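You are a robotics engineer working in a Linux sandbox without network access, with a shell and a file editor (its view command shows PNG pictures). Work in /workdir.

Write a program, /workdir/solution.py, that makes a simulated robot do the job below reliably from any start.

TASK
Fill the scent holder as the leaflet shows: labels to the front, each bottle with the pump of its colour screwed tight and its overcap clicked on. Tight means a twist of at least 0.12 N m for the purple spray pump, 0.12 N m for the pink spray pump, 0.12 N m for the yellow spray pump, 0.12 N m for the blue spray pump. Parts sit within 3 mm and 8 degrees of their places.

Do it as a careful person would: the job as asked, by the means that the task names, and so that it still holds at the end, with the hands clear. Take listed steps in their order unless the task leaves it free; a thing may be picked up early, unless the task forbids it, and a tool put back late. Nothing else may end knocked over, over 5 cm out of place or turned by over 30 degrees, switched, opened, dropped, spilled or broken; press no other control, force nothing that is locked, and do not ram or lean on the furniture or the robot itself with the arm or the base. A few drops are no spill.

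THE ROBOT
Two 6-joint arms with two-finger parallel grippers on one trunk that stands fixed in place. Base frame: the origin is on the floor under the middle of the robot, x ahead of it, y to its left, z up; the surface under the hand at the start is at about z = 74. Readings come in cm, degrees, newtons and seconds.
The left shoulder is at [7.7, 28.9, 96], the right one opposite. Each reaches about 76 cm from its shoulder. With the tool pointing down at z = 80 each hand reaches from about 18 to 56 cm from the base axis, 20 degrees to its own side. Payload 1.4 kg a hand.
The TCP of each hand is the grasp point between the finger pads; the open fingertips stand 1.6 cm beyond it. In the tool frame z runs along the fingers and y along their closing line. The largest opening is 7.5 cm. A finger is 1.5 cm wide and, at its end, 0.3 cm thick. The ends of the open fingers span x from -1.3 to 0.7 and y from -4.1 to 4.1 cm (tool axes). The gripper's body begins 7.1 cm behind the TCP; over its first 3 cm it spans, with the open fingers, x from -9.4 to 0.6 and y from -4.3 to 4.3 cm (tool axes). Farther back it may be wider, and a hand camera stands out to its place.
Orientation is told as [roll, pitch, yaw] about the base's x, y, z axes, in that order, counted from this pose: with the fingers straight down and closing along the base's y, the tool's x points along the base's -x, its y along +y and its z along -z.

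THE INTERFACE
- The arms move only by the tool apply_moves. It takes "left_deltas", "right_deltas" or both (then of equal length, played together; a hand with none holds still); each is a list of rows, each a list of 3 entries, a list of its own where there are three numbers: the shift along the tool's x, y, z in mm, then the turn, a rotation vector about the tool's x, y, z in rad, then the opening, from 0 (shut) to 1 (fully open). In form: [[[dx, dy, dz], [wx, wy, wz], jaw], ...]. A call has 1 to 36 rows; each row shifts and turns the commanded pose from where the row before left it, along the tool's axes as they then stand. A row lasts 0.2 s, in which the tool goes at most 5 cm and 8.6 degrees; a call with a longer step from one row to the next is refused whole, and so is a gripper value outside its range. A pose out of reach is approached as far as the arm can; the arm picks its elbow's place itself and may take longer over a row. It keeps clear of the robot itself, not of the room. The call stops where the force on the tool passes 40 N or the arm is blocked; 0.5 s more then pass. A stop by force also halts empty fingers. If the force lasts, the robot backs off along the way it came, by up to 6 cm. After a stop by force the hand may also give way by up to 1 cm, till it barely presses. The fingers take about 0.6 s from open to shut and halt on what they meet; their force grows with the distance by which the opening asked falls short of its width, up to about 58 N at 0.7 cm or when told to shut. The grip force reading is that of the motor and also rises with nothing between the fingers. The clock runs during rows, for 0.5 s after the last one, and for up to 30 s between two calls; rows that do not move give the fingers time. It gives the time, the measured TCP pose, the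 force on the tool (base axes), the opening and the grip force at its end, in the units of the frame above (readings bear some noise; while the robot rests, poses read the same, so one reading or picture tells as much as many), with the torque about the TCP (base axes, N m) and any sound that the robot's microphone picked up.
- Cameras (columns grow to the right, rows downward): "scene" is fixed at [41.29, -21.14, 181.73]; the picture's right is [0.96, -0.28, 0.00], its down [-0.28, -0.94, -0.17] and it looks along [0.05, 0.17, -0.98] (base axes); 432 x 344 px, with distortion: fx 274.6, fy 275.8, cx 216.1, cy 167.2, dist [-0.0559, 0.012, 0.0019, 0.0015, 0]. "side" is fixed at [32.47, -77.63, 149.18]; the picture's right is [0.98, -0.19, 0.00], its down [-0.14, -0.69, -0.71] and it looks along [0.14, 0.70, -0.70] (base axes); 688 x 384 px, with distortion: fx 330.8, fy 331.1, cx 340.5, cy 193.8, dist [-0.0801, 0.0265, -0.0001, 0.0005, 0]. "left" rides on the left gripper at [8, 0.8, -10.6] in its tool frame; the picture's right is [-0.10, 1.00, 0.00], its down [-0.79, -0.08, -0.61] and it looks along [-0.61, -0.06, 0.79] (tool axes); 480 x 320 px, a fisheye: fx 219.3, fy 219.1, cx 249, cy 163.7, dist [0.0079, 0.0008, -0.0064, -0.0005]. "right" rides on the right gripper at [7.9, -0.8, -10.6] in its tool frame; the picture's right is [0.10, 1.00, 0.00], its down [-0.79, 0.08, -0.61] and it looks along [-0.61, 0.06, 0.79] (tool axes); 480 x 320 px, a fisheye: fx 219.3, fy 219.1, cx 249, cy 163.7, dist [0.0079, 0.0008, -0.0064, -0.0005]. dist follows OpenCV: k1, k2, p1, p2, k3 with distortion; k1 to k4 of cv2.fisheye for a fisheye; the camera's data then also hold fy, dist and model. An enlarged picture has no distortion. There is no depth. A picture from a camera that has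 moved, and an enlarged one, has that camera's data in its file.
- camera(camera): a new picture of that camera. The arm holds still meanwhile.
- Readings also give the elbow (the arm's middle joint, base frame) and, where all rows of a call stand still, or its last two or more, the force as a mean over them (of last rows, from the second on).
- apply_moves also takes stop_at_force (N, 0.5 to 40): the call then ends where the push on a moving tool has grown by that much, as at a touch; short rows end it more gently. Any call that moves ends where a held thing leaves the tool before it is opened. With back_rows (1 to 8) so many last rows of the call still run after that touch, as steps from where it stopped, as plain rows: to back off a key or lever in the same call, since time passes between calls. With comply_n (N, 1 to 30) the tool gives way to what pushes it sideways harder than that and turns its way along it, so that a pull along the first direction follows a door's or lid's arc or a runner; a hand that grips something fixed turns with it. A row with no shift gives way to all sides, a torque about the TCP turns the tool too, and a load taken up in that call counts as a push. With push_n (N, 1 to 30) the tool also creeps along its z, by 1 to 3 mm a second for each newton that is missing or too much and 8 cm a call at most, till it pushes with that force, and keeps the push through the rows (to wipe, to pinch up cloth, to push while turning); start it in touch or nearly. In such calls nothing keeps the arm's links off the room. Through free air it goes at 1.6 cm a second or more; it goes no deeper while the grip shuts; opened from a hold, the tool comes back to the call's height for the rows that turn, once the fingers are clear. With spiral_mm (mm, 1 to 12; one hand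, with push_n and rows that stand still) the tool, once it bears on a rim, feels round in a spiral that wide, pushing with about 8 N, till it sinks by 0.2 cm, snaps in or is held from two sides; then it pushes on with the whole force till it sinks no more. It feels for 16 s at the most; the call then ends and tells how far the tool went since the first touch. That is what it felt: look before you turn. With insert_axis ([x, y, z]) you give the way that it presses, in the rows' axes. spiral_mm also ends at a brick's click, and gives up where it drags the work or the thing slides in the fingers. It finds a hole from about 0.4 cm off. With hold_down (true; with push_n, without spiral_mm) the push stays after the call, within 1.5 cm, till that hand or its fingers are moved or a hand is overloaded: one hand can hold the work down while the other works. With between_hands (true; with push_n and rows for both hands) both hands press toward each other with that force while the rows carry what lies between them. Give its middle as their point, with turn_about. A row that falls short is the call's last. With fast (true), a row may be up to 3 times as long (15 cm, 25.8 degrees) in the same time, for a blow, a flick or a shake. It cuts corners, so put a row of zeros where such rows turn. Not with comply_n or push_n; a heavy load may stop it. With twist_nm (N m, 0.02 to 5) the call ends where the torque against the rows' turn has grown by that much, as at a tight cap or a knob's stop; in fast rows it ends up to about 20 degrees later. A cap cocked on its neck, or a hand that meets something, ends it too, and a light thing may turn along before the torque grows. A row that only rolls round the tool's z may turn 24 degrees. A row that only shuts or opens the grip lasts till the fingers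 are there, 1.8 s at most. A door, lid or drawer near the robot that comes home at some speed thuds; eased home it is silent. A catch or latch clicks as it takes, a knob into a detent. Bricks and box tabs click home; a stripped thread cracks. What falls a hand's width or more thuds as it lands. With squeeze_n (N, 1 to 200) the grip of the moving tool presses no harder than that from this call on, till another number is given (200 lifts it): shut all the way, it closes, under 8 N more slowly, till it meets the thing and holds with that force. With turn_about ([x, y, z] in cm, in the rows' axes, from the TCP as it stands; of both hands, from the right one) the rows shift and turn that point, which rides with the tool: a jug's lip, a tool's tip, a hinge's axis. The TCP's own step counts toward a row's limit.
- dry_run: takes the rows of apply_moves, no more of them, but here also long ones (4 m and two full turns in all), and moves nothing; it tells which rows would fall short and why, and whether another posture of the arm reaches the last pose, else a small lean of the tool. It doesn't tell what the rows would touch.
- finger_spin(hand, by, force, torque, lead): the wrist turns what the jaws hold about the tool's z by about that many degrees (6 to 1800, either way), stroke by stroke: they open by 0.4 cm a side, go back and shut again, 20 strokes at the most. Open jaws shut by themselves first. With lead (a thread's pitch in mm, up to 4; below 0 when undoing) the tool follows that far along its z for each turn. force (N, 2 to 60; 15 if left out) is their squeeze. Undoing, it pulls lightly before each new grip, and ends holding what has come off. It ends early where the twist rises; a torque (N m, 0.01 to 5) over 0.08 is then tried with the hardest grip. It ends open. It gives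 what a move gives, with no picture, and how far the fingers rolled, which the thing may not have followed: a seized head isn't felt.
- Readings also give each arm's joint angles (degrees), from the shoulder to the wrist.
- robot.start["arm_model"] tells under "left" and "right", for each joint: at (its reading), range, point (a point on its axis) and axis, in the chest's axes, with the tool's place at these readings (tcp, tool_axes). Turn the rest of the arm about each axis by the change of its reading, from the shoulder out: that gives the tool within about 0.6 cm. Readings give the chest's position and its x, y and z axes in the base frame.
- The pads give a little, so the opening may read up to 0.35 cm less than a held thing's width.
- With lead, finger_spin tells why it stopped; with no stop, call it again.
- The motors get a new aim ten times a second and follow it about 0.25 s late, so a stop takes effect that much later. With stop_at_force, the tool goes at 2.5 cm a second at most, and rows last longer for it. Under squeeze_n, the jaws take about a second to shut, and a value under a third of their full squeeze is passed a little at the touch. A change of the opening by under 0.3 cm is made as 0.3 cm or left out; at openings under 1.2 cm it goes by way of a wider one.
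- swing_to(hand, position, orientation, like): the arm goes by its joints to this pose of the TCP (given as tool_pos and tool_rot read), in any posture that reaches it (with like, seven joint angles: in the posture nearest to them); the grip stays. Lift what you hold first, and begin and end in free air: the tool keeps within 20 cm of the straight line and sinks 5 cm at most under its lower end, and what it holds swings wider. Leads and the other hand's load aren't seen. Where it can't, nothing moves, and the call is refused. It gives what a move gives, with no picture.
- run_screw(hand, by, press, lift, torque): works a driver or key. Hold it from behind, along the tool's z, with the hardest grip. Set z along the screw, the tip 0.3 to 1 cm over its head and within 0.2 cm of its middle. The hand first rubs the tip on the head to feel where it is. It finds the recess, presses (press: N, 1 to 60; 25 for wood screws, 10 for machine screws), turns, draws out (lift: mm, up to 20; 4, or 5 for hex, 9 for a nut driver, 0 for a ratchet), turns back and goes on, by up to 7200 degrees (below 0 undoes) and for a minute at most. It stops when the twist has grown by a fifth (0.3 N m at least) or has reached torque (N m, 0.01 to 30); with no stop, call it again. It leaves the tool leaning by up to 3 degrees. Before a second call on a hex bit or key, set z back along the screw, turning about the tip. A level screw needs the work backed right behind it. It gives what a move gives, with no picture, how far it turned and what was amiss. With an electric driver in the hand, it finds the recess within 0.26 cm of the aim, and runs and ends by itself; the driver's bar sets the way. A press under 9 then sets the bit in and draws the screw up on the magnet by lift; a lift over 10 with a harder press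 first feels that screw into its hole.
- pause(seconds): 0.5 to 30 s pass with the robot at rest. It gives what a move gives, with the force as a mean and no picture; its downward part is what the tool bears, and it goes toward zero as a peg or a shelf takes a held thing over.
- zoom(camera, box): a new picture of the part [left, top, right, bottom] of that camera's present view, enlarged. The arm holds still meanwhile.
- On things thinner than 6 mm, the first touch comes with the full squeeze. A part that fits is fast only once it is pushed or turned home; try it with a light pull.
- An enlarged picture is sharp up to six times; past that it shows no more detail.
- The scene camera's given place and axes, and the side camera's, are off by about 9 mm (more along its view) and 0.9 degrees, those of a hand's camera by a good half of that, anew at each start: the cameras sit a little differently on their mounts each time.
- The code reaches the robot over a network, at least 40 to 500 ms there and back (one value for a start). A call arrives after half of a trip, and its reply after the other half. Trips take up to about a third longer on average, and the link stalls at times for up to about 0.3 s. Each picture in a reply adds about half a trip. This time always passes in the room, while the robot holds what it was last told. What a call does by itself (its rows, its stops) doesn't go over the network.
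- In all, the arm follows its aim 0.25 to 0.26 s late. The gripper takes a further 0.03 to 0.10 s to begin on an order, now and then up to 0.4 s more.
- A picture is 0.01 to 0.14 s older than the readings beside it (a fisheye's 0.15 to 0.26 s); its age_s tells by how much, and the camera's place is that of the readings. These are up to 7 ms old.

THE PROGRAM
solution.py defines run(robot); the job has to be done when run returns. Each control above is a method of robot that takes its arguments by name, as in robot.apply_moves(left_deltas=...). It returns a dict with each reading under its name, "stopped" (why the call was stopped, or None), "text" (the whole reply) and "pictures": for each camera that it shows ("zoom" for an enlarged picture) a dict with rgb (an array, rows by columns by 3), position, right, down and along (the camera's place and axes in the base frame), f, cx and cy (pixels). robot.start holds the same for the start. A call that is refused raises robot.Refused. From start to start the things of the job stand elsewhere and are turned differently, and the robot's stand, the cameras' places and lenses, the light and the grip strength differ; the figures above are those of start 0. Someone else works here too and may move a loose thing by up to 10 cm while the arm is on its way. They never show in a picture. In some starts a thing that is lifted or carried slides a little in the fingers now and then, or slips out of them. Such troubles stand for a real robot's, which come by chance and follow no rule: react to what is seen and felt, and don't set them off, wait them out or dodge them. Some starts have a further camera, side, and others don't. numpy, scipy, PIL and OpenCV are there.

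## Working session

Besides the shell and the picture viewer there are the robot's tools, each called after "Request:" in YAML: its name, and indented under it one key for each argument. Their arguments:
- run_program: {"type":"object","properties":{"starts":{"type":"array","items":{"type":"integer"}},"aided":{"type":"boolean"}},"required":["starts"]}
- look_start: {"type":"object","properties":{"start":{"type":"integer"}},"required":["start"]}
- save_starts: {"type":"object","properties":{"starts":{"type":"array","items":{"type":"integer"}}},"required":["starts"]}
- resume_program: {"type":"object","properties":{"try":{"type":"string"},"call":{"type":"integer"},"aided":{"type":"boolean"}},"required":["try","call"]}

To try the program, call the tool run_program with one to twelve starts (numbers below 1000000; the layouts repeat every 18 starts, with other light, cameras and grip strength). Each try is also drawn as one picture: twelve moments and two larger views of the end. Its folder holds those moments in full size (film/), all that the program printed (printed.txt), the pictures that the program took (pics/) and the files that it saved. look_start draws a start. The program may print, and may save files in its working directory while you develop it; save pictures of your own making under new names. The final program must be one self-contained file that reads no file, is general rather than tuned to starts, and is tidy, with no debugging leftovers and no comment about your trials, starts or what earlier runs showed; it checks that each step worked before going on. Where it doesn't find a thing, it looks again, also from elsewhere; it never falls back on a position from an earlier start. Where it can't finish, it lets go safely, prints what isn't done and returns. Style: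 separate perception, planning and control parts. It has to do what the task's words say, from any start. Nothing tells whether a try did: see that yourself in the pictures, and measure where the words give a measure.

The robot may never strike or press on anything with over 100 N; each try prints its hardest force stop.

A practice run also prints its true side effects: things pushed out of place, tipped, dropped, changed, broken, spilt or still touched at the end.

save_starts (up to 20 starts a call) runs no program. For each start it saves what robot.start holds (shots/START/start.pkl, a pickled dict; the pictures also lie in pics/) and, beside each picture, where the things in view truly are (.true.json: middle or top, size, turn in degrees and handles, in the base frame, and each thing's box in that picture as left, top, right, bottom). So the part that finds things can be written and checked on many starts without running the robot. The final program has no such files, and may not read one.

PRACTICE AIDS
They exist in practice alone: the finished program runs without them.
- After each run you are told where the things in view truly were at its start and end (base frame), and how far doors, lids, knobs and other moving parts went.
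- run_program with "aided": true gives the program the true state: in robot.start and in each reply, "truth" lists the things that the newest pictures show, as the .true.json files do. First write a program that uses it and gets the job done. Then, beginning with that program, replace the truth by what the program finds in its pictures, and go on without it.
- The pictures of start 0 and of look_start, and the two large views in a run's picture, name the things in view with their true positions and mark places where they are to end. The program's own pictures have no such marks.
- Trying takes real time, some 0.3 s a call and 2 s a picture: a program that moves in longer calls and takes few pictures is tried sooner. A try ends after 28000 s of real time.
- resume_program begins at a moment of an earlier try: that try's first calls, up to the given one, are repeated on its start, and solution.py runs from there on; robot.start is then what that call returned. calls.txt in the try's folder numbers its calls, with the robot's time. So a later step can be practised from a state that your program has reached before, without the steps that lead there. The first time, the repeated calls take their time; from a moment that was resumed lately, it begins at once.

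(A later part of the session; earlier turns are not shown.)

```bash
cd /workdir/dev && cat src/2_perception* | head -520
```

```text
# ======================================================================================
# Perception
# ======================================================================================

TABLE_COLOUR = np.array([0.66, 0.64, 0.54])
# Hue, its tolerance and the least saturation of each paint.
PAINTS = {"purple": (272, 28, 0.16), "pink": (345, 20, 0.18), "yellow": (48.5, 9, 0.38),
          "blue": (211, 9, 0.42), "wood": (27, 14, 0.32)}

Body = namedtuple("Body", "shape pose")
Edge = namedtuple("Edge", "points pixels normals paint gloss")
Fit = namedtuple("Fit", "pose score frame information")
Sighting = namedtuple("Sighting", "camera joints of_holder seen frame weight")


def ramp(value, width):
    return np.clip(0.5 + value / width, 0, 1)


class Picture:
    """A white-balanced picture without distortion, with the pose of its camera."""

    def __init__(self, rgb, focal, centre, camera, joints=None):
        self.rgb = cv2.GaussianBlur(np.float32(rgb), (0, 0), 0.7)
        self.focal, self.centre = focal, np.array(centre)
        self.camera, self.joints = camera, joints
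        self.size = np.array(rgb.shape[1::-1])
        self.masks = {}

    @property
    def eye(self):
        return self.camera[:3, 3]

    @cached_property
    def hsv(self):
        return cv2.split(cv2.cvtColor(cv2.GaussianBlur(self.rgb, (0, 0), 0.8), cv2.COLOR_RGB2HSV))

    def local(self, points):
        return (points - self.eye) @ self.camera[:3, :3]

    def pixels(self, points):
        local = self.local(points)
        return self.centre + self.focal * local[..., :2] / np.maximum(local[..., 2:], 0.5)

    def holds(self, pixels, margin=1):
        return ((pixels > margin) & (pixels < self.size - 1 - margin)).all(-1)

    def read(self, image, pixels):
        x, y = np.moveaxis(np.clip(pixels + 0.5, 0, self.size - 1).astype(int), -1, 0)
        return image[y, x]

    def mask(self, paint):
        """How much each pixel looks like this paint, from 0 to 1."""
        if paint not in self.masks:
            hue, saturation, value = self.hsv
            if paint in PAINTS:
                middle, width, least = PAINTS[paint]
                mask = (ramp(width - abs(wrap(hue - middle)), 0.6 * width)
                        * ramp(saturation - least, 0.14) * ramp(value - 0.07, 0.05))
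            elif paint == "white":
                mask = ramp(0.17 - saturation, 0.1) * ramp(value - 0.3, 0.1)
            elif paint == "dark":
                mask = ramp(0.3 - value, 0.1) * ramp(0.3 - saturation, 0.15)
            else:
                detail = abs(value - cv2.GaussianBlur(value, (0, 0), 3)) / (value + 0.05)
                mask = (ramp(cv2.blur(np.minimum(detail, 0.1), (15, 15)) - 0.012, 0.016)
                        * ramp(0.25 - saturation, 0.15) * ramp(value - 0.3, 0.1))
                mask = cv2.dilate(mask, np.ones((25, 25)))
                mask = cv2.dilate(cv2.erode(mask, np.ones((91, 91))), np.ones((51, 51)))
            self.masks[paint] = np.float32(mask)
        return self.masks[paint]


def in_line(eye, points, bodies):
    """The solids, with their poses, that lie near a sight line to these points."""
    lines = (points - eye) / np.linalg.norm(points - eye, axis=1, keepdims=True)
    for body in bodies:
        for solid in body.shape:
            toward = apply(body.pose, solid.middle) - eye
            aside = toward @ toward - (lines @ toward).max(initial=0) ** 2
            if solid.facing is None and aside < (solid.radius + 0.6) ** 2:
                yield solid, body.pose


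def hidden(eye, points, bodies, margin=0.1):
    """Which of these points lie behind one of the bodies."""
    out = np.zeros(len(points), bool)
    for solid, T in in_line(eye, points, bodies):
        back = inverse(T)
        out |= solid.entry(apply(back, eye), apply(back, points), margin) < 0.995
    return out


class Cameras:
    """Takes pictures, and gives each the camera's calibrated pose."""

    def __init__(self, robot, calibration):
        self.robot, self.calibration = robot, calibration
        self.lenses = robot.start["pictures"]
        self.gains = {name: self.white_balance(name) for name in self.lenses}

    def size(self, name):
        return np.array(self.lenses[name]["rgb"].shape[1::-1])

    def lens_pixels(self, name, camera, points):
        """Where points fall in the camera's own, distorted picture."""
        lens, local = self.lenses[name], apply(inverse(camera), points)
        k = lens["dist"]
        radius = np.hypot(local[:, 0], local[:, 1]) + 1e-9
        angle = np.arctan2(radius, local[:, 2])
        if lens["model"] == "fisheye":
            bent = angle * np.polyval([*k[::-1], 1], np.minimum(angle, 1.3) ** 2)
        else:
            slope = np.tan(np.minimum(angle, 1.1))
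            bent = slope * (1 + k[0] * slope ** 2 + k[1] * slope ** 4)
        return [lens["cx"], lens["cy"]] + local[:, :2] * (lens["f"] * bent / radius)[:, None]

    def white_balance(self, name):
        lens = self.lenses[name]
        table = corners(np.arange(28, 62), np.arange(-50, 50), [TABLE])
        pixels = self.lens_pixels(name, camera_pose(lens), table).round().astype(int)
        x, y = pixels[((pixels > 0) & (pixels < self.size(name))).all(1)].T
        colours = lens["rgb"][y, x].astype(float)
        bright = colours[colours.sum(1) >= np.percentile(colours.sum(1), 45)]
        return TABLE_COLOUR / np.median(bright, 0)

    def zoom(self, name, low, high):
        box = [float(v) for v in (*low, *high)]
        data = ask(self.robot, "zoom", camera=name, box=box)["pictures"]["zoom"]
        joints = None
        if name in HANDS:
            model = self.calibration.models[name]
            joints = model.chain.inverse(camera_pose(data) @ inverse(model.given_mount))[0]
        return Picture(data["rgb"] * self.gains[name], data["f"], (data["cx"], data["cy"]),
                       self.calibration.camera(name, joints), joints)

    def close_up(self, name, camera, points):
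        """An enlarged picture of these points, or of as many as are in view."""
        size = self.size(name)
        pixels = np.clip(self.lens_pixels(name, camera, points), 0, size)
        aspect = size.min() if name in HANDS else size
        span = np.clip((np.ptp(pixels, axis=0) + 8) / aspect, 0.25 if name in HANDS else 0.17, 1)
        span = span.max() * aspect
        low = np.clip((pixels.min(0) + pixels.max(0) - span) / 2, 0, size - span)
        return self.zoom(name, low, low + span)

    def overview(self, name):
        """A wide picture; that of a fixed camera is pieced together from enlarged ones."""
        size = self.size(name)
        if name in HANDS:
            low = (size - size.min()) / 2
            return self.zoom(name, low, size - low)
        focal, centre, span = 3 * self.lenses[name]["f"], 1.5 * size, size * 0.355
        canvas = np.zeros((*(3 * size[::-1]), 3), np.float32)
        for place in itertools.product((0, 0.5, 1), repeat=2):
            low = place * (size - span)
            tile = self.zoom(name, low, low + span)
            scale = focal / tile.focal
            warp = np.c_[scale * np.eye(2), centre - scale * tile.centre]
            cv2.warpAffine(tile.rgb, warp, canvas.shape[1::-1], canvas,
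                           borderMode=cv2.BORDER_TRANSPARENT)
        return Picture(canvas, focal, centre, tile.camera)


def silhouette(picture, points, spacing, margin):
    """Points along the outline of a convex solid, with the outward normals in the picture."""
    depth = picture.local(points)[:, 2]
    pixels = picture.pixels(points)
    first = cv2.convexHull(np.float32(pixels), returnPoints=False).ravel()
    second = np.roll(first, -1)
    sides = pixels[second] - pixels[first]
    lengths = np.linalg.norm(sides, axis=1) + 1e-9
    ends = np.r_[0, np.cumsum(lengths)]
    steps = np.arange(spacing / 2, ends[-1], max(spacing, ends[-1] / 1500))
    side = np.searchsorted(ends, steps) - 1
    part = (steps - ends[side]) / lengths[side]
    a, b = first[side], second[side]
    near, far = np.maximum(depth[a], 0.5), np.maximum(depth[b], 0.5)
    part = (part * near / (part * near + (1 - part) * far))[:, None]
    normals = sides[side, ::-1] * [1, -1] / lengths[side, None]
    normals *= np.sign(((pixels[a] - pixels[first].mean(0)) * normals).sum())
    found = points[a] * (1 - part) + points[b] * part
    keep = picture.holds(picture.pixels(found), margin) & (np.minimum(near, far) > 1)
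    return found[keep], normals[keep]


def visible_edges(picture, body, others, spacing=5, margin=4):
    """The parts of the body's outlines that should show in the picture."""
    edges, eye = [], apply(inverse(body.pose), picture.eye)
    for solid in body.shape:
        toward = eye - solid.middle
        flat = solid.facing is not None
        if solid.paint is None or flat and toward @ solid.facing < 0.15 * np.linalg.norm(toward):
            continue
        points, normals = silhouette(picture, apply(body.pose, solid.points), spacing, margin)
        pixel_size = picture.local(points)[:, 2:] / picture.focal
        outward = 3 * pixel_size * normals @ picture.camera[:3, :2].T
        keep = np.ones(len(points), bool)
        own = Body([other for other in body.shape if other is not solid], body.pose)
        for other, T in in_line(picture.eye, points, [own, *others]):
            back = inverse(T)
            start, is_own = apply(back, picture.eye), T is body.pose
            if flat and is_own:
                keep &= other.entry(start, apply(back, points), -0.05) > 0.995
                continue
            outside, inside = (other.entry(start, apply(back, points + sign * outward),
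                                           0.0 if is_own else 0.1) for sign in (1, -1))
            keep &= inside > 0.995
            keep &= outside == np.inf if other.paint == solid.paint else is_own | (outside > 0.99)
        if keep.any():
            gloss = 0.2 / pixel_size.mean() if solid.paint in COLOURS and not flat else 0
            edges.append(Edge(apply(inverse(body.pose), points[keep]),
                              picture.pixels(points[keep]), normals[keep], solid.paint, gloss))
    return edges


def find_edge(picture, edge, reach):
    """Searches across an expected edge: the offsets in pixels, and how sure each is."""
    fine = 2 if reach <= 6 else 1
    across = np.arange(-reach - 13, reach + 6.01, 1 / fine)
    places = np.float32(edge.pixels[:, None] + edge.normals[:, None] * across[None, :, None])
    along = np.float32(edge.normals[:, None, ::-1] * [1, -1])

    def profile(image):
        return sum(cv2.remap(image, places + step * along, None, cv2.INTER_LINEAR,
                             borderMode=cv2.BORDER_REPLICATE) for step in (-1.2, 0, 1.2)) / 3

    def beside(values, sign):
        return sum(np.roll(values, -sign * step * fine, 1) for step in (2, 3, 4)) / 3

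    colours = profile(picture.rgb)
    change = np.roll(colours, -fine, 1) - np.roll(colours, fine, 1)
    strength = np.linalg.norm(change, axis=2)
    if edge.paint == "hole":
        inner, outer = beside(colours.sum(2), -1), beside(colours.sum(2), 1)
        strength = np.maximum(change.sum(2), 0) / 1.7
        weight = np.clip(4 * (outer - inner) / (outer + 0.05), 0, 1)
    elif edge.paint in ("any", "print"):
        weight = np.ones_like(strength)
    else:
        paint = profile(picture.mask(edge.paint))
        inner, band = beside(paint, -1), int(min(edge.gloss, 8) * fine)
        if band > 1:
            inner = 0.4 * inner + 0.6 * maximum_filter1d(inner, band, 1, origin=(band - 1) // 2)
        weight = np.clip(1.3 * inner, 0, 1) * (1 - 0.85 * beside(paint, 1))
    peak = (strength >= np.roll(strength, 1, 1)) & (strength >= np.roll(strength, -1, 1))
    merit = (np.sqrt(strength) * weight * peak * (abs(across) <= reach)
             * np.exp(-0.5 * (across / (1.2 * reach)) ** 2))
    rows, best = np.arange(len(merit)), np.clip(merit.argmax(1), 1, len(across) - 2)
    before, top, after = (strength[rows, best + step] for step in (-1, 0, 1))
    between = np.clip(0.5 * (before - after) / (before - 2 * top + after - 1e-9), -0.5, 0.5)
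    sure = ramp(top - 0.035, 0.04) * ramp(weight[rows, best] - 0.4, 0.5) * (merit[rows, best] > 0)
    return across[best] + between / fine, sure


def fit(picture, body, spread, others=(), reach=0.5, frame=None):
    """Moves a body so that its outlines meet the picture's edges.

    `spread` tells how far it may be off (cm and degrees) in `frame`, by default the base's
    axes at its middle. `reach` (cm) is how far edges are first looked for.
    """
    middle = apply(body.pose, body.shape[0].middle)
    frame = shift(*middle) if frame is None else frame
    anchor = inverse(frame) @ body.pose
    prior = np.diag(np.r_[spread[:3], np.radians(spread[3:])] ** -2.0)
    first = np.clip(reach * picture.focal / np.linalg.norm(middle - picture.eye), 4, 48)
    x, T = np.zeros(6), body.pose
    for pixels in [first / 2 ** k for k in range(4) if first / 2 ** k > 3.5] + [3, 3]:
        edges = visible_edges(picture, Body(body.shape, T), others)
        if sum(len(edge.points) for edge in edges) < 8:
            return Fit(body.pose, 0.0, frame, np.zeros((6, 6)))
        offsets, sure = np.hstack([find_edge(picture, edge, round(pixels)) for edge in edges])
        points, seen, normals = (np.vstack([edge[k] for edge in edges]) for k in range(3))
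        seen = seen + normals * offsets[:, None]
        for step in range(4):
            placed = apply(T, points)
            local = picture.local(placed)
            misses = ((seen - picture.pixels(placed)) * normals).sum(1)
            scale = max(0.7, pixels / (2 + 2 * step))
            weights = sure / (1 + (misses / scale) ** 2) ** 2 / (6 * scale ** 2)
            slope = np.c_[normals, -(normals * local[:, :2]).sum(1) / local[:, 2]]
            slope = slope * picture.focal / local[:, 2:] @ picture.camera[:3, :3].T @ frame[:3, :3]
            jacobian = np.c_[slope, np.cross(apply(inverse(frame), placed) - x[:3], slope)]
            information = jacobian.T @ (jacobian * weights[:, None])
            x += np.linalg.solve(information + prior, jacobian.T @ (weights * misses) - prior @ x)
            T = frame @ from_twist(x) @ anchor
    score = np.mean(np.minimum(2 * sure, 1) * (abs(misses) < 1.8))
    return Fit(T, score, frame, information)


def track(picture, body, spread, others=(), frame=None):
    """Fits a body near its pose; while it fits badly, also from starts a little aside."""
    steps = np.diag([0.5, 0.5, 0.5]) @ picture.camera[:3, :3].T
    best = fit(picture, body, spread, others, frame=frame)
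    for step in [*steps, *-steps]:
        if best.score < 0.85:
            found = fit(picture, Body(body.shape, shift(*step) @ body.pose), spread, others,
                        frame=None if frame is None else shift(*step) @ frame)
            best = found if found.score > best.score + 0.06 else best
    return best


def height_on_axis(picture, shape, base, heights, others):
    """How high above a pose, and on its axis, a round thing stands; and the fit's score."""
    fits = [fit(picture, Body(shape, base @ shift(z=height)), (0.04, 0.04, 0.3, 0.1, 0.1, 0.1),
                others, 0.25) for height in heights]
    best = max(fits, key=lambda found: found.score)
    return apply(inverse(base), best.pose[:3, 3])[2], best.score


def screen(picture, paint, bodies):
    """For each pixel, the depth beyond which it tells nothing about a thing of this paint."""
    out = np.full(picture.rgb.shape[:2], np.inf, np.float32)
    layers = []
    for body in bodies:
        for solid in body.shape:
            points = apply(body.pose, solid.points)
            depths = picture.local(points)[:, 2]
            if depths.min() > 1 and (solid.facing is None or solid.paint == paint):
                layers.append((0.0 if solid.paint == paint else float(depths.max()), points))
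    for depth, points in sorted(layers, key=lambda layer: -layer[0]):
        cv2.fillConvexPoly(out, cv2.convexHull(np.int32(picture.pixels(points))), depth)
    return out


def coverage(picture, shape, poses, others=()):
    """For each pose: how well the shape's paint fills its outline and ends there."""
    solid = shape[0]
    middles = poses[:, :3, :3] @ solid.middle + poses[:, :3, 3]
    depths = picture.local(middles)[:, 2]
    scores = np.zeros(len(poses))
    if not (depths > 3).any():
        return scores
    depth = np.median(depths[depths > 3])
    marks = min(3.4, 0.75 * solid.radius) * picture.focal / depth
    band = np.clip(0.1 * solid.radius, 0.3, 1.2) * picture.focal / depth
    mask = picture.mask(solid.paint)
    unmarked = cv2.morphologyEx(mask, cv2.MORPH_CLOSE, np.ones([int(min(marks, 240)) | 1] * 2))
    near_paint = picture.read(cv2.blur(unmarked, (15, 15)), picture.pixels(middles)) > 0.1
    chosen = np.nonzero(near_paint & (depths > 3))[0]
    chosen = chosen[~hidden(picture.eye, middles[chosen], others, -0.5)]
    limit = screen(picture, solid.paint, others)

    # Poses that are turned alike and lie close together share one outline.
    keys = np.c_[poses[chosen, :3, :2].reshape(-1, 6) * 30, middles[chosen] * 6 / depth].round()
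    groups = np.unique(keys, axis=0, return_inverse=True)[1].ravel()
    for group in np.unique(groups):
        members = chosen[groups == group]
        typical = Body(shape, poses[members[len(members) // 2]])
        edges = [edge for edge in visible_edges(picture, typical, (), max(1.5 * band, 3), -400)
                 if edge.paint == solid.paint]
        if not edges:
            continue
        normals = band * np.vstack([edge.normals for edge in edges])
        points = np.vstack([edge.points for edge in edges])
        rim = picture.pixels(points @ poses[members, :3, :3].transpose(0, 2, 1)
                             + poses[members, None, :3, 3])

        def mean(image, pixels):
            shown = picture.holds(pixels) & (picture.read(limit, pixels) > depths[members, None])
            return (picture.read(image, pixels) * shown).sum(1) / (shown.sum(1) + 1e-6), shown.mean(1)

        filled, shown = np.mean([mean(unmarked, rim - k * normals) for k in (0.5, 1, 2)], 0)
        spilled = np.mean([mean(mask, rim + k * normals)[0] for k in (0.4, 1)], 0)
        scores[members] = (filled - spilled) * ramp(shown - 0.35, 0.4)
    return scores


def search(picture, shape, poses, spread, others=(), tries=5):
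    """The best fit that begins at one of these poses; its score is 0 if there is none."""
    scores = coverage(picture, shape, poses, others)
    middles = poses[:, :3, :3] @ shape[0].middle + poses[:, :3, 3]
    reach = np.clip(0.1 * shape[0].radius, 0.4, 1.5)
    best = Fit(None, 0.0, None, None)
    for _ in range(tries):
        if best.score > 0.85 or scores.max(initial=0) < max(0.15, best.score - 0.15):
            break
        k = scores.argmax()
        found = fit(picture, Body(shape, poses[k]), spread, others, reach)
        best = max(best, found._replace(score=found.score ** 0.6 * scores[k] ** 0.4),
                   key=lambda result: result.score)
        alike = np.einsum("nij,ij->n", poses[:, :3, :3], poses[k, :3, :3]) > 2.93
        scores[alike & (np.linalg.norm(middles - middles[k], axis=1) < 1.2 * reach)] = 0
    return best


def rummage(picture, shape, poses, spread, others):
    """Like `search`, but the thing may also lean on something."""
    best = first = search(picture, shape, poses, spread, others, tries=8)
    if 0 < first.score < 0.72:
        middle = shift(*apply(first.pose, shape[0].middle))
        for tilt in ((0, 0), (20, 0), (-20, 0), (0, 20), (0, -20)):
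            start = middle @ turn("XY", *tilt) @ inverse(middle) @ first.pose
            found = fit(picture, Body(shape, start), (1.5, 1.5, 1.5, 15, 15, 15), others, 1.0)
            best = found if found.score - 0.1 > best.score else best
    return best


def fit_held(picture, body, tool, others, leeway):
    """Fits a held body. It is taken to have slid or turned only where that fits much better."""
    pad = tool @ shift(z=PAD)
    frame = shift(*pad[:3, 3]) @ turn("Z", heading_of(tool))
    best = fit(picture, body, (0.13, 0.12, 0.4, 1, 1.5, 1), others, frame=frame)
    if best.score < 0.75:
        steps = np.linspace(-leeway, leeway, 21)
        offsets = corners(steps, [0], steps) @ pad[:3, :3].T
        turned = [pad @ turn("Y", pitch) @ inverse(pad) @ body.pose
                  for pitch in np.arange(-16 * leeway, 16 * leeway + 1, 8)]
        poses = np.repeat(turned, len(offsets), 0)
        poses[:, :3, 3] += np.tile(offsets, (len(turned), 1))
        slid = search(picture, body.shape, poses, (0.3, 0.3, 0.4, 3, 3, 3), others, tries=8)
        if slid.score > 0:
            slid = fit(picture, Body(body.shape, slid.pose), (0.3, 0.15, 0.3, 1, 4, 1), others,
                       frame=pad)
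            best = slid if slid.score > best.score + 0.12 else best
    return best


def grid(xs, ys, yaws=(0,), rest=np.eye(4)):
    """Poses on the table: a thing resting in this way at every place and yaw."""
    turned = np.array([standing(0, 0, yaw) @ rest for yaw in yaws])
    places = corners(xs, ys, [0])
    poses = np.repeat(turned, len(places), 0)
    poses[:, :3, 3] += np.tile(places, (len(turned), 1))
    return poses


def around(T, leeway, yaws=(0,), heights=(0,)):
    """Poses near T, also turned about the vertical."""
    steps = np.linspace(-leeway, leeway, 19)
    offsets = corners(steps, steps, heights)
    poses = np.repeat([pose(turn("Z", yaw)[:3, :3] @ T[:3, :3], T[:3, 3]) for yaw in yaws],
                      len(offsets), 0)
    poses[:, :3, 3] += np.tile(offsets, (len(yaws), 1))
    return poses


def paint_share(picture, points, paint, others):
    """How much these points show the paint, and the share of them that is in sight."""
    pixels = picture.pixels(points)
    shown = picture.holds(pixels) & ~hidden(picture.eye, points, others)
    share = picture.read(picture.mask(paint), pixels[shown]).mean() if shown.any() else 0.0
    return share, shown.mean()


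def label_evidence(picture, colour, T, others):
    """For the bottle's four faces, the label's first: above 0 speaks for a label there."""
    evidence = np.zeros(4)
    for k in range(4):
        face = T @ turn("Z", 90 * k) @ shift(y=-BOTTLE_HALF)
        toward = picture.eye - apply(face, (0, 0, 4.5))
        facing = -face[:3, 1] @ toward / np.linalg.norm(toward)
        across = np.linspace(-1.2, 1.2, 7)
        middle = apply(face, corners(across, [0], np.linspace(3.1, 4.9, 7)))
        plain, shown = paint_share(picture, middle, colour, others)
        strips = [paint_share(picture, apply(face, corners(across, [0], heights)), colour, others)
                  for heights in ((2.0, 2.4), (7.0, 7.2))]
        border = min((share for share, seen in strips if seen > 0.4), default=0.0)
        trust = ramp(facing - 0.3, 0.3) * ramp(shown - 0.45, 0.4)
        evidence[k] = trust * (8 * np.clip(border - plain - 0.2, 0, 0.7) - 5 * ramp(plain - 0.7, 0.3))
    return evidence


def read_plates(picture, holder, others):
    """How much each name plate of the holder shows each colour."""
    shares = np.zeros((len(POCKETS), len(COLOURS)))
    for row, y in zip(shares, POCKETS):
        plate = corners([-HOLDER_HALF[0] - 0.2], y + np.linspace(-2.6, 2.6, 14), (0.6, 1.4, 2.2))
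        row[:] = [np.prod(paint_share(picture, apply(holder, plate), colour, others))
                  for colour in COLOURS]
    return shares


class Calibration:
    """Finds the errors of arms and cameras, and the holder's pose, from sightings of both."""

    FIXED_SPREAD = np.r_[0.7, 0.7, 1.2, np.radians([0.7] * 3)]
    ARM_NOISE = np.diag(np.r_[[0.05] * 3, np.radians([0.1] * 3)] ** 2)

    def __init__(self, start):
        self.models = {hand: ArmModel(start, hand) for hand in HANDS}
        self.given = {name: camera_pose(data) for name, data in start["pictures"].items()
                      if name not in HANDS}
        self.errors = {name: np.zeros(6) for name in self.given}
        self.holder = None
        self.sightings = []

    def camera(self, name, joints=None):
        if name in HANDS:
            return self.models[name].tool(joints) @ self.models[name].mount
        return self.given[name] @ from_twist(self.errors[name])

    def add(self, name, picture, found, of_holder=True):
        """Notes a fit of the holder, or else of the camera's own fingers."""
        back = inverse(picture.camera)
        frame = back @ found.frame
        noise = adjoint(inverse(frame)) @ self.ARM_NOISE @ adjoint(inverse(frame)).T
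        spread = 4 * np.linalg.inv(found.information + 1e-3 * np.eye(6))
        weight = np.linalg.cholesky(np.linalg.inv(spread + noise * of_holder)).T
        self.sightings.append(
            Sighting(name, picture.joints, of_holder, back @ found.pose, frame, weight))

    def sighting_cameras(self):
        cameras = {name: itertools.repeat(self.camera(name)) for name in self.given}
        for hand, model in self.models.items():
            joints = [sight.joints for sight in self.sightings if sight.camera == hand]
            cameras[hand] = iter(model.tools(joints) @ model.mount if joints else ())
        return [next(cameras[sight.camera]) for sight in self.sightings]

    def solve(self):
        first = np.r_[self.holder[:2, 3], yaw_of(self.holder)]
        parts = [self.models[hand].errors for hand in HANDS] + list(self.errors.values())
        spreads = np.hstack([ArmModel.SPREAD] * 2 + [self.FIXED_SPREAD] * len(self.errors))
        ends = np.cumsum([len(part) for part in parts])

        def misses(x):
            for part, values in zip(parts, np.split(x[3:] * spreads, ends)):
                part[:] = values
```

```bash
cd /workdir/dev && sed -n '520,700p' src/2_perception.py; cat src/3_planning.py
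```

```text
                part[:] = values
            self.holder = standing(*x[:3])
            out = [x[3:]]
            for sight, camera in zip(self.sightings, self.sighting_cameras()):
                expected = (inverse(camera) @ self.holder if sight.of_holder
                            else inverse(self.models[sight.camera].mount))
                miss = sight.weight @ to_twist(
                    inverse(sight.frame) @ expected @ inverse(sight.seen) @ sight.frame)
                out.append(miss / (1 + miss @ miss / 25) ** 0.25)
            return np.hstack(out)

        start = np.r_[first, np.hstack(parts) / spreads]
        misses(least_squares(misses, start, max_nfev=8, xtol=1e-4).x)


class Thing:
    """A thing on the table. Its pose is None as long as it is not found."""

    def __init__(self, kind, colour=None):
        self.kind, self.colour = kind, colour
        self.pose = None
        self.placed = self.done = False
        self.trouble = None
        self.label_odds = np.zeros(4)

    def __str__(self):
        return f"{self.colour} {self.kind}" if self.colour else self.kind

    def shape_at(self, T):
        if self.kind == "bottle":
            return bottle_shape(self.colour, self.label_known)
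        if self.kind == "pump":
            return pump_shape(self.colour, tube=bool(is_lying(T)))
        if self.kind == "cap":
            return cap_shape(self.colour)
        return {"holder": holder_shape, "leaflet": leaflet_shape, "stand": stand_shape}[self.kind]()

    @property
    def shape(self):
        return self.shape_at(self.pose)

    @property
    def middle(self):
        return apply(self.pose, self.shape[0].middle)

    @property
    def label_known(self):
        return bool(self.label_odds[0] - self.label_odds[1:].max() > 3)

    def note_label(self, picture, others):
        """Weighs what the picture shows, and turns the pose to the likeliest label face."""
        odds = self.label_odds + label_evidence(picture, self.colour, self.pose, others)
        best = int(odds.argmax())
        self.label_odds = np.roll(np.clip(odds, -8, 8), -best)
        self.pose = self.pose @ turn("Z", 90 * best)


class Scene:
    """All things of the job, and where each belongs."""

    ON_TABLE = (2, 2, 0.1, 0.3, 0.3, 15)
    NEAR_BY = (2, 2, 0.4, 0.7, 0.7, 15)
    ASKEW = (2, 2, 0.4, 4, 4, 15)
    FOUND = 0.25

    def __init__(self):
        self.holder, self.leaflet, self.stand = Thing("holder"), Thing("leaflet"), Thing("stand")
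        self.bottles, self.pumps, self.caps = (
            {colour: Thing(kind, colour) for colour in COLOURS} for kind in ("bottle", "pump", "cap"))
        self.things = [self.holder, self.leaflet, self.stand, *self.bottles.values(),
                       *self.pumps.values(), *self.caps.values()]
        self.order = None

    def bodies(self, *but):
        return [Body(thing.shape, thing.pose) for thing in self.things
                if thing.pose is not None and thing not in but]

    def parts(self, colour):
        return [self.bottles[colour], self.pumps[colour], self.caps[colour]]

    @staticmethod
    def seat_height(thing):
        """How high the thing ends above the floor of its pocket."""
        return {"bottle": 0.0, "pump": PUMP_SEAT, "cap": CAP_SEAT}[thing.kind]

    def goal(self, thing):
        y = POCKETS[self.order.index(thing.colour)]
        return self.holder.pose @ shift(0, y, POCKET_FLOOR + self.seat_height(thing)) @ turn("Z", -90)

    def possible_poses(self, thing, upset=False, xs=None, ys=None):
        """The poses in which the thing may be found, one set for each way of resting."""
        if thing is self.holder:
            return [grid(np.arange(34, 64.0), np.arange(-22, 22.0), np.arange(-16, 17, 4))]
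        if thing is self.leaflet:
            return [grid(np.arange(52, 86, 1.5), np.arange(-36, 36, 2), np.arange(-40, 41, 5))]
        if xs is None:
            step = {"stand": 1.0, "bottle": 0.7}.get(thing.kind, 0.5)
            xs, ys = np.arange(22, 82, step), np.arange(-64, 64, step)
        if thing is self.stand:
            return [grid(xs, ys, np.arange(0, 180, 8))]
        in_order = {"bottle": 1, "pump": 0, "cap": 1}[thing.kind]
        sets = [grid(xs, ys, yaws, rest) for rest, yaws in RESTS[thing.kind][:3 if upset else in_order]]
        if thing.kind == "pump" and self.stand.pose is not None:
            sets.insert(0, self.stand.pose @ grid(np.arange(-10.4, 10.5, 0.4), (-0.4, 0, 0.4),
                                                  rest=shift(z=STAND_HEIGHT - TABLE)))
        return sets

    def seek(self, picture, thing, sets, hands=(), method=search, spread=ON_TABLE):
        """The best fit from these sets of poses; the earlier ones are the likelier."""
        best = Fit(None, 0.0, None, None)
        for poses in sets:
            upright_pump = thing.kind == "pump" and not is_lying(poses[0])
            others = [*self.bodies(thing, self.stand if upright_pump else None), *hands]
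            found = method(picture, thing.shape_at(poses[0]), poses, spread, others)
            best = found if found.score > 1.05 * best.score else best
        return best

    def survey(self, picture, hands=(), upset=False):
        """Searches the picture for all things that are not found yet."""
        for thing in self.missing():
            found = self.seek(picture, thing, self.possible_poses(thing, upset), hands)
            if found.score > self.FOUND:
                thing.pose = found.pose

    def review(self, picture, things, hands=(), upset=False):
        """Takes note of those loose things that the picture clearly shows somewhere else."""
        steps = np.arange(-11, 11.1, 0.55)
        for thing in things:
            before = thing.middle
            sets = self.possible_poses(thing, upset, before[0] + steps, before[1] + steps)
            found = self.seek(picture, thing, sets, hands)
            if found.score > 0.6:
                moved = apply(found.pose, thing.shape[0].middle) - before
                if np.linalg.norm(moved[:2]) > 2.5:
                    thing.pose, thing.label_odds = found.pose, np.zeros(4)

    def loose(self):
        return [thing for thing in self.things[2:] if thing.pose is not None and not thing.placed]

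    def missing(self):
        return [thing for thing in self.things if thing.pose is None]


# ======================================================================================
# Planning
# ======================================================================================

# How each kind is held: its width, the height of the grip on it, the opening on the way in,
# the squeeze (N), how far the empty hand rises to be clear of it, and how far it is lifted.
Hold = namedtuple("Hold", "width height opening squeeze rise lift")
HOLDS = {"bottle": Hold(2 * BOTTLE_HALF, 5.6, 6.2, 25, 7.0, 7.0),
         "pump": Hold(2 * COLLAR_RADIUS, 1.2, 4.3, 20, 5.0, 8.3),
         "cap": Hold(2 * CAP_RADIUS, 1.9, 4.3, 12, 4.5, 4.5)}
LEANS = np.arange(-175, 181, 5)
PARKED = {hand: tool_pose((19, 50 * side, 97), 58 * side, 0) for hand, side in zip(HANDS, (1, -1))}

Transfer = namedtuple("Transfer", "hand grasp goal final")
Stroke = namedtuple("Stroke", "hand lean first last")


@lru_cache(64)
def hand_spheres(opening):
    """Rows of x, y, z and radius that cover the hand, with a margin, in the tool frame."""
    finger = [(0.6, 0.2, 1.6, 0.12), (-0.57, 0.2, 1.6, 0.12), (0.6, 0.4, 0.5, 0.3),
              (-1.4, 0.4, 0.5, 0.3), (0.6, 0.6, -0.6, 0.35), (-2.3, 0.6, -0.6, 0.35),
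              (0.2, 0.9, -2.2, 0.8), (-1.8, 0.9, -2.2, 0.8), (-3.5, 0.9, -2.2, 0.8)]
    finger += [(x, 1.1, -4.2, 1.3) for x in (-0.3, -2.6, -4.9)]
    finger += [(x, 1.2, -6.4, 1.7) for x in (-0.6, -4.0, -7.4)]
    spheres = [(x, side * (opening / 2 + y), z, r) for x, y, z, r in finger for side in (1, -1)]
    spheres += [(x, y, -9.0, 2.6) for x in (-0.9, -4.4, -7.9) for y in (-3.2, 0, 3.2)]
    spheres += [(-4.4, 0, z, 5.5) for z in (-13, -17, -21, -25)]
    spheres += [(3.0, 0, -12.5, 1.8), (5.6, 0, -12.0, 1.8), (8.6, 0, -11.4, 3.0)]
    return np.array(spheres)


def load_spheres(kind, in_hand):
    """Spheres that cover a held thing, in the tool frame."""
    rows = {"bottle": [(x, y, z, 0.9) for x, y, z in corners((-1.4, 1.4), (-1.4, 1.4), (0.8, 4, 7))]
            + [(0, 0, 9, 1.2)],
            "pump": [(0, 0, z, 0.4) for z in (-6.5, -4.5, -2.5)] + [(0, 0, 1, 1.4), (0, 0, 3, 1)],
            "cap": [(0, 0, 1, 1.4), (0, 0, 2, 1.4)]}[kind]
    rows = np.array(rows, float)
    return np.c_[apply(in_hand, rows[:, :3]), rows[:, 3]]


def gaps(poses, spheres, bodies, horizon=4.0, floor=TABLE):
    """The room that each sphere has at each tool pose, up to the horizon."""
    points = spheres[:, :3] @ poses[:, :3, :3].transpose(0, 2, 1) + poses[:, None, :3, 3]
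    radii = np.tile(spheres[:, 3], len(poses))
    points = points.reshape(-1, 3)
    room = np.minimum(points[:, 2] - floor - radii, horizon)
    for body in bodies:
        for solid in body.shape:
            if solid.facing is None:
                offsets = points - apply(body.pose, solid.middle)
                near = np.einsum("ij,ij->i", offsets, offsets) < (solid.radius + radii + horizon) ** 2
                gap = solid.gap(apply(inverse(body.pose), points[near])) - radii[near]
                room[near] = np.minimum(room[near], gap)
    return room.reshape(len(poses), -1)


def line(start, end, step=2.0):
    """Poses along the straight way, without the first."""
    spin = Rotation.from_matrix(end[:3, :3] @ start[:3, :3].T).as_rotvec()
    count = int(np.ceil(max(distance(start, end), 25 * np.linalg.norm(spin), 1e-6) / step))
    return np.array([pose(Rotation.from_rotvec(t * spin).as_matrix() @ start[:3, :3],
                          (1 - t) * start[:3, 3] + t * end[:3, 3])
                     for t in np.arange(1, count + 1) / count])


def grasp_pose(kind, heading, lean):
    """The tool's pose in the frame of the thing that it holds."""
    return tool_pose((0, 0, HOLDS[kind].height), heading, lean) @ shift(z=-PAD)


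@lru_cache(None)
def grasp_table(kind):
    """Grasps by [sort, variant]; those of one sort hold the thing in the same way."""
    if kind == "bottle":
        return np.array([[grasp_pose(kind, heading, lean)]
                         for lean in LEANS for heading in range(0, 360, 90)])
    return np.array([[grasp_pose(kind, heading, lean) for heading in range(0, 360, 10)]
                     for lean in LEANS])


class Planner:
    """Chooses hands, grasps, viewpoints and ways that the arms reach and that hit nothing."""

    def __init__(self, scene, models):
        self.scene, self.models = scene, models

    def bearing(self, hand, point):
        x, y = (point - self.models[hand].chain.points[0])[:2]
        return np.degrees(np.arctan2(y, x))

    def strain(self, hand, poses, least=5.0):
        """A cost that grows toward the joints' limits; inf where they are too near."""
        low, high = self.models[hand].chain.limits
        q = self.models[hand].joints(poses)
        room = np.degrees(np.nan_to_num(np.minimum(q - low, high - q), nan=-1.0))
        room[:, 2] = (room[:, 2] - 8) * 0.6
        cost = (np.clip(1 - room / 25, 0, 1) ** 2).sum(1)
        return np.where(room.min(1) > least, cost, np.inf)

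    def hand_cost(self, hand, poses, kind, bodies):
        """The cost of having the open hand at these poses, and of rising from them."""
        hold = HOLDS[kind]
        cost = self.strain(hand, poses)
        some = np.isfinite(cost)
        cost[some] += self.strain(hand, shift(z=hold.lift) @ poses[some]) if some.any() else 0
        for rise in (0, hold.rise / 2):
            some = np.isfinite(cost)
            if some.any():
                room = gaps(shift(z=rise) @ poses[some], hand_spheres(hold.opening), bodies, 1.0)
                crowding = 0.25 * ((1 - room) ** 2).sum(1)
                cost[some] += np.where(room.min(1) > 0, crowding, np.inf)
        leans_back, askew = poses[:, 2, 0] > 0.05, abs(poses[:, 2, 1])
        return cost + 0.7 * (1 + poses[:, 2, 2]) + 2.5 * leans_back + 12 * askew

    def blindness(self, hand, poses, thing):
        """The cost of what the neighbours in the holder hide from the camera at these poses."""
        height = HOLDER_HEIGHT if thing.kind == "bottle" else SHOULDER
        marks = apply(self.scene.goal(self.scene.bottles[thing.colour]),
                      corners((-2, 2), (-2, 2), [height]))
        bodies = [Body(other.shape, other.pose) for other in self.scene.things
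                  if other.placed and other.colour != thing.colour]
        eyes = (poses @ self.models[hand].mount)[:, :3, 3] + 1.5 * UP
        return np.array([9 * max(hidden(eye, marks, bodies).mean() - 0.25, 0) for eye in eyes])

    def grasp_costs(self, thing, placements):
        """Costs by [placement, hand, sort, variant], of grasps from above that close level."""
        table, placements = grasp_table(thing.kind), np.array(placements)
        upward = np.einsum("pi,svij->psvj", placements[:, 2, :3], table[..., :3, :3])
        askew = abs(upward[..., 1])
        p, s, v = np.nonzero((upward[..., 2] < -0.4) & (askew < askew.min((1, 2), keepdims=True) + 0.1))
        costs = np.full((len(placements), len(HANDS), *table.shape[:2]), np.inf)
        for k, hand in enumerate(HANDS):
            costs[p, k, s, v] = self.hand_cost(hand, placements[p] @ table[s, v], thing.kind,
                                               self.scene.bodies(thing))
        return costs

    def final_costs(self, thing):
        """Costs by [hand, sort] of putting the thing in its place."""
        goal = self.scene.goal(thing)
        costs, poses = self.grasp_costs(thing, [goal])[0], goal @ grasp_table(thing.kind)
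        costs[:, poses[..., 2, 0] > 0.05] = np.inf
        for hand, cost in zip(HANDS, costs):
            some = np.isfinite(cost)
            cost[some] += self.blindness(hand, poses[some], thing)
        return costs.min(-1)

    def free_spots(self, thing, may_lie):
        """Poses on the table, with room around, in which the thing may be set down."""
        spots, xs, ys = [], (32, 37, 42), np.arange(-30, 31, 6)
        square = thing.kind == "bottle"
        for rest, _ in RESTS[thing.kind][:2]:
            if not is_lying(rest):
                spots += list(grid(xs, ys, range(0, 360, 15) if square else [0], rest))
            elif may_lie:
                for roll in range(0, 360, 90) if square else [0]:
                    spots += list(grid(xs, ys, range(0, 360, 30 if square else 15),
                                       shift(z=0.3) @ rest @ turn("Z", roll)))
        if not spots:
            return []
        spots = np.array(spots)
        room = gaps(spots, load_spheres(thing.kind, np.eye(4)), self.scene.bodies(thing), floor=0)
        return list(spots[room.min(1) > 3.5])

    def transfer(self, thing, direct=True, held=None):
        """The next move of the thing: to its goal, or to a spot from which it gets there best.

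        `held` names the hand and the thing's pose in it, if it is held already.
        """
        table = grasp_table(thing.kind)
        now = self.grasp_costs(thing, [thing.pose])[0]
        if held:
            likeness = np.einsum("svij,ji->sv", table[..., :3, :3], held[1][:3, :3]).max(1)
            now[:] = np.inf
            now[HANDS.index(held[0]), likeness.argmax()] = 0
        first, last = now.min(-1), self.final_costs(thing)
        places, ways = [self.scene.goal(thing)], [last + (0 if direct else np.inf)]
        spots = []
        if (first + ways[0]).min() > 5:
            spots = self.free_spots(thing, bool(held) or thing.pose[2, 2] < 0.8)
        if spots:
            lies = np.array([is_lying(spot) for spot in spots])[:, None, None]
            costs = self.grasp_costs(thing, spots).min(-1) + 1.5 * lies
            finish = np.where(lies & (not direct and thing.kind == "bottle"), np.inf, last)
            by_spot = np.full(costs.shape, np.inf)
            for _ in range(3):
                onward = (costs + np.minimum(finish, by_spot.min(0))).min((1, 2), keepdims=True)
                by_spot = costs + onward + 2
            places, ways = places + spots, ways + list(by_spot)
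        total = first + np.array(ways)
        if not np.isfinite(total.min()):
            raise Setback(f"no hand can bring the {thing} to its place")
        place, hand, sort = np.unravel_index(total.argmin(), total.shape)
        return Transfer(HANDS[hand], table[sort, now[hand, sort].argmin()], places[place], place == 0)

    def best_yaw(self, hand, thing, goal, in_hand):
        """The goal of a round thing, turned about its axis so that the hand is at ease."""
        goals = np.array([goal @ turn("Z", yaw) for yaw in range(0, 360, 5)])
        poses = goals @ inverse(in_hand)
        cost = (self.hand_cost(hand, poses, thing.kind, self.scene.bodies(thing))
                + self.blindness(hand, poses, thing) * (goal[2, 3] > TABLE + SHOULDER))
        if not np.isfinite(cost.min()):
            raise Setback(f"the {hand} hand cannot place the {thing} as it holds it")
        return goals[cost.argmin()]

    def drop_off(self, hand, thing, lean):
        """A tool pose with the fingertips just over the table, where there is most room."""
        places = corners(np.arange(32, 60, 3), np.arange(-45, 46, 3), [TABLE + 2.6])
        poses = np.array([tool_pose(place, self.bearing(hand, place), lean) for place in places])
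        bodies = self.scene.bodies(thing)
        cost = self.hand_cost(hand, poses, "bottle", bodies)
        cost -= 0.3 * gaps(poses, np.zeros((1, 4)), bodies, 12.0, floor=0)[:, 0]
        if not np.isfinite(cost.min()):
            raise Setback(f"there is no room to put down the {thing}")
        return poses[cost.argmin()]

    def stroke(self, pump, hands=HANDS):
        """The hand, lean and headings that give the longest easy turn of a pump's collar."""
        headings = np.arange(180, -181, -5)
        bodies = self.scene.bodies(pump)
        options = []
        for hand, lean in itertools.product(hands, range(0, 46, 5)):
            poses = np.array([shift(*pump.pose[:3, 3]) @ grasp_pose("pump", heading, lean)
                              for heading in headings])
            easy = ((self.strain(hand, poses, 8) < 1.2)
                    & np.isfinite(self.strain(hand, shift(z=HOLDS["pump"].rise) @ poses, 2))
                    & (gaps(poses, hand_spheres(HOLDS["pump"].opening), bodies).min(1) > 0.25))
            changes = np.flatnonzero(np.diff(np.r_[0, easy, 0])).reshape(-1, 2)
            options += [Stroke(hand, lean, headings[a], headings[b - 1]) for a, b in changes]
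        options = [option for option in options if option.first - option.last >= 30]
        if not options:
            raise Setback(f"no hand can turn the {pump}")
        return max(options, key=lambda o: min(o.first - o.last, 190) - 0.8 * abs(o.lean - 15))

    def pressing(self, thing, top, busy):
        """The hand and tool pose with which to press on top of a thing; `busy` is near already."""
        options = corners(np.arange(-100, 101, 10), np.arange(5, 41, 5), [0])
        poses = np.array([tool_pose(top, heading, lean) @ shift(*-FINGERTIP)
                          for heading, lean, _ in options])
        room = gaps(poses, hand_spheres(0.0), self.scene.bodies(thing), 2.0).min(1)
        costs = np.array([self.strain(hand, poses, 8) + self.strain(hand, shift(z=3) @ poses)
                          + abs(options[:, 0] - self.bearing(hand, top)) / 90
                          + abs(options[:, 1] - 11) / 10 + (2 - room) + 0.6 * (hand != busy) for hand in HANDS])
        if not np.isfinite(costs.min()):
            raise Setback(f"no hand can press on the {thing}")
        hand, best = np.unravel_index(costs.argmin(), costs.shape)
        return HANDS[hand], poses[best]

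    def viewpoint(self, hand, points, aside=0, lean=25, range_=24, but=()):
        """A tool pose, near the one asked for, from which the camera sees these points well."""
        target = points.mean(0)
        bearing = self.bearing(hand, target)
        eye = self.models[hand].mount[:3, 3]
        options = corners(aside + np.arange(-60, 61, 15), np.arange(-30, 56, 10),
                          range_ + np.array([-3, 0, 4, 8, 14]))
        poses = np.array([tool_pose(target, bearing + a, b) @ shift(*-eye - d * np.array([-0.38, 0, 0.92]))
                          for a, b, d in options])
        cost = (self.strain(hand, poses, 8)
                + (abs(options - [aside, lean, range_]) / [45, 35, 14]).sum(1))
        bodies = self.scene.bodies()
        cost[gaps(poses, hand_spheres(FULL_OPENING), bodies).min(1) < 3] = np.inf
        if not np.isfinite(cost.min()):
            raise Setback(f"the {hand} hand has no place to look from")
        for k in cost.argsort()[:40]:
            cost[k] += 4 * hidden(apply(poses[k], eye), points, self.scene.bodies(*but)).mean() - 10
        return poses[cost.argmin()]

    def arc(self, hand, start, end, lift, bow, extra_turn):
        """A way round the shoulder that rises by `lift` and draws in by `bow` on its middle."""
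        pivot = self.models[hand].chain.points[0] * [1, 1, 0]
        ends = np.array([start[:3, 3], end[:3, 3]]) - pivot
        polar = np.c_[np.hypot(*ends.T[:2]), np.arctan2(ends[:, 1], ends[:, 0]), ends[:, 2]]
        change = Rotation.from_matrix(end[:3, :3] @ start[:3, :3].T)
        yaw = wrap(2 * np.arctan2(*change.as_quat()[2:]), 2 * np.pi)
        tip = (Rotation.from_rotvec(-yaw * UP) * change).as_rotvec()
        yaw -= np.sign(yaw) * 2 * np.pi * extra_turn
        length = distance(start, end) + 2 * np.hypot(lift, bow) + 20 * np.hypot(yaw, np.linalg.norm(tip))
        s = np.linspace(0, np.pi, int(length / 2.5) + 3)[1:, None]
        t, bump = (1 - np.cos(s)) / 2, np.sin(s)
        radius, angle, z = (polar[0] + t * (polar[1] - polar[0]) + bump * [-bow, 0, lift]).T
        poses = np.tile(np.eye(4), (len(t), 1, 1))
        poses[:, :3, 3] = pivot + np.c_[radius * np.cos(angle), radius * np.sin(angle), z]
        poses[:, :3, :3] = (Rotation.from_rotvec(t * yaw * UP)
                            * Rotation.from_rotvec(t * tip)).as_matrix() @ start[:3, :3]
        return poses

    def route(self, hand, start, end, spheres, but=()):
        """A way through free air, as low and as straight as keeps well clear of all things."""
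        bodies = self.scene.bodies(*but)
        at_ends = gaps(np.array([start, end]), spheres, bodies)
        shapes = sorted(itertools.product((0, 2, 4, 7, 11, 16), (0, 4, 9, 15), (0, 1)),
                        key=lambda shape: shape[0] + 0.7 * shape[1] + 30 * shape[2])
        best, best_lack = None, 2.2
        for shape in shapes:
            path = self.arc(hand, start, end, *shape)
            if np.isfinite(self.strain(hand, path, 0.5)).all():
                away = [np.linalg.norm(path[:, :3, 3] - T[:3, 3], axis=1)[:, None] for T in (start, end)]
                wanted = np.minimum(3.0, np.minimum(*(room - 0.2 + 0.2 * far
                                                      for room, far in zip(at_ends, away))))
                room = gaps(path, spheres, bodies)
                lack = (wanted - room).max() + 5 * (room < np.minimum(wanted, 0.6) - 0.2).any()
                if lack < 0.1:
                    return path
                if lack < best_lack:
                    best, best_lack = path, lack
        if best is None:
            raise Setback(f"the {hand} hand finds no free way")
        return best
```

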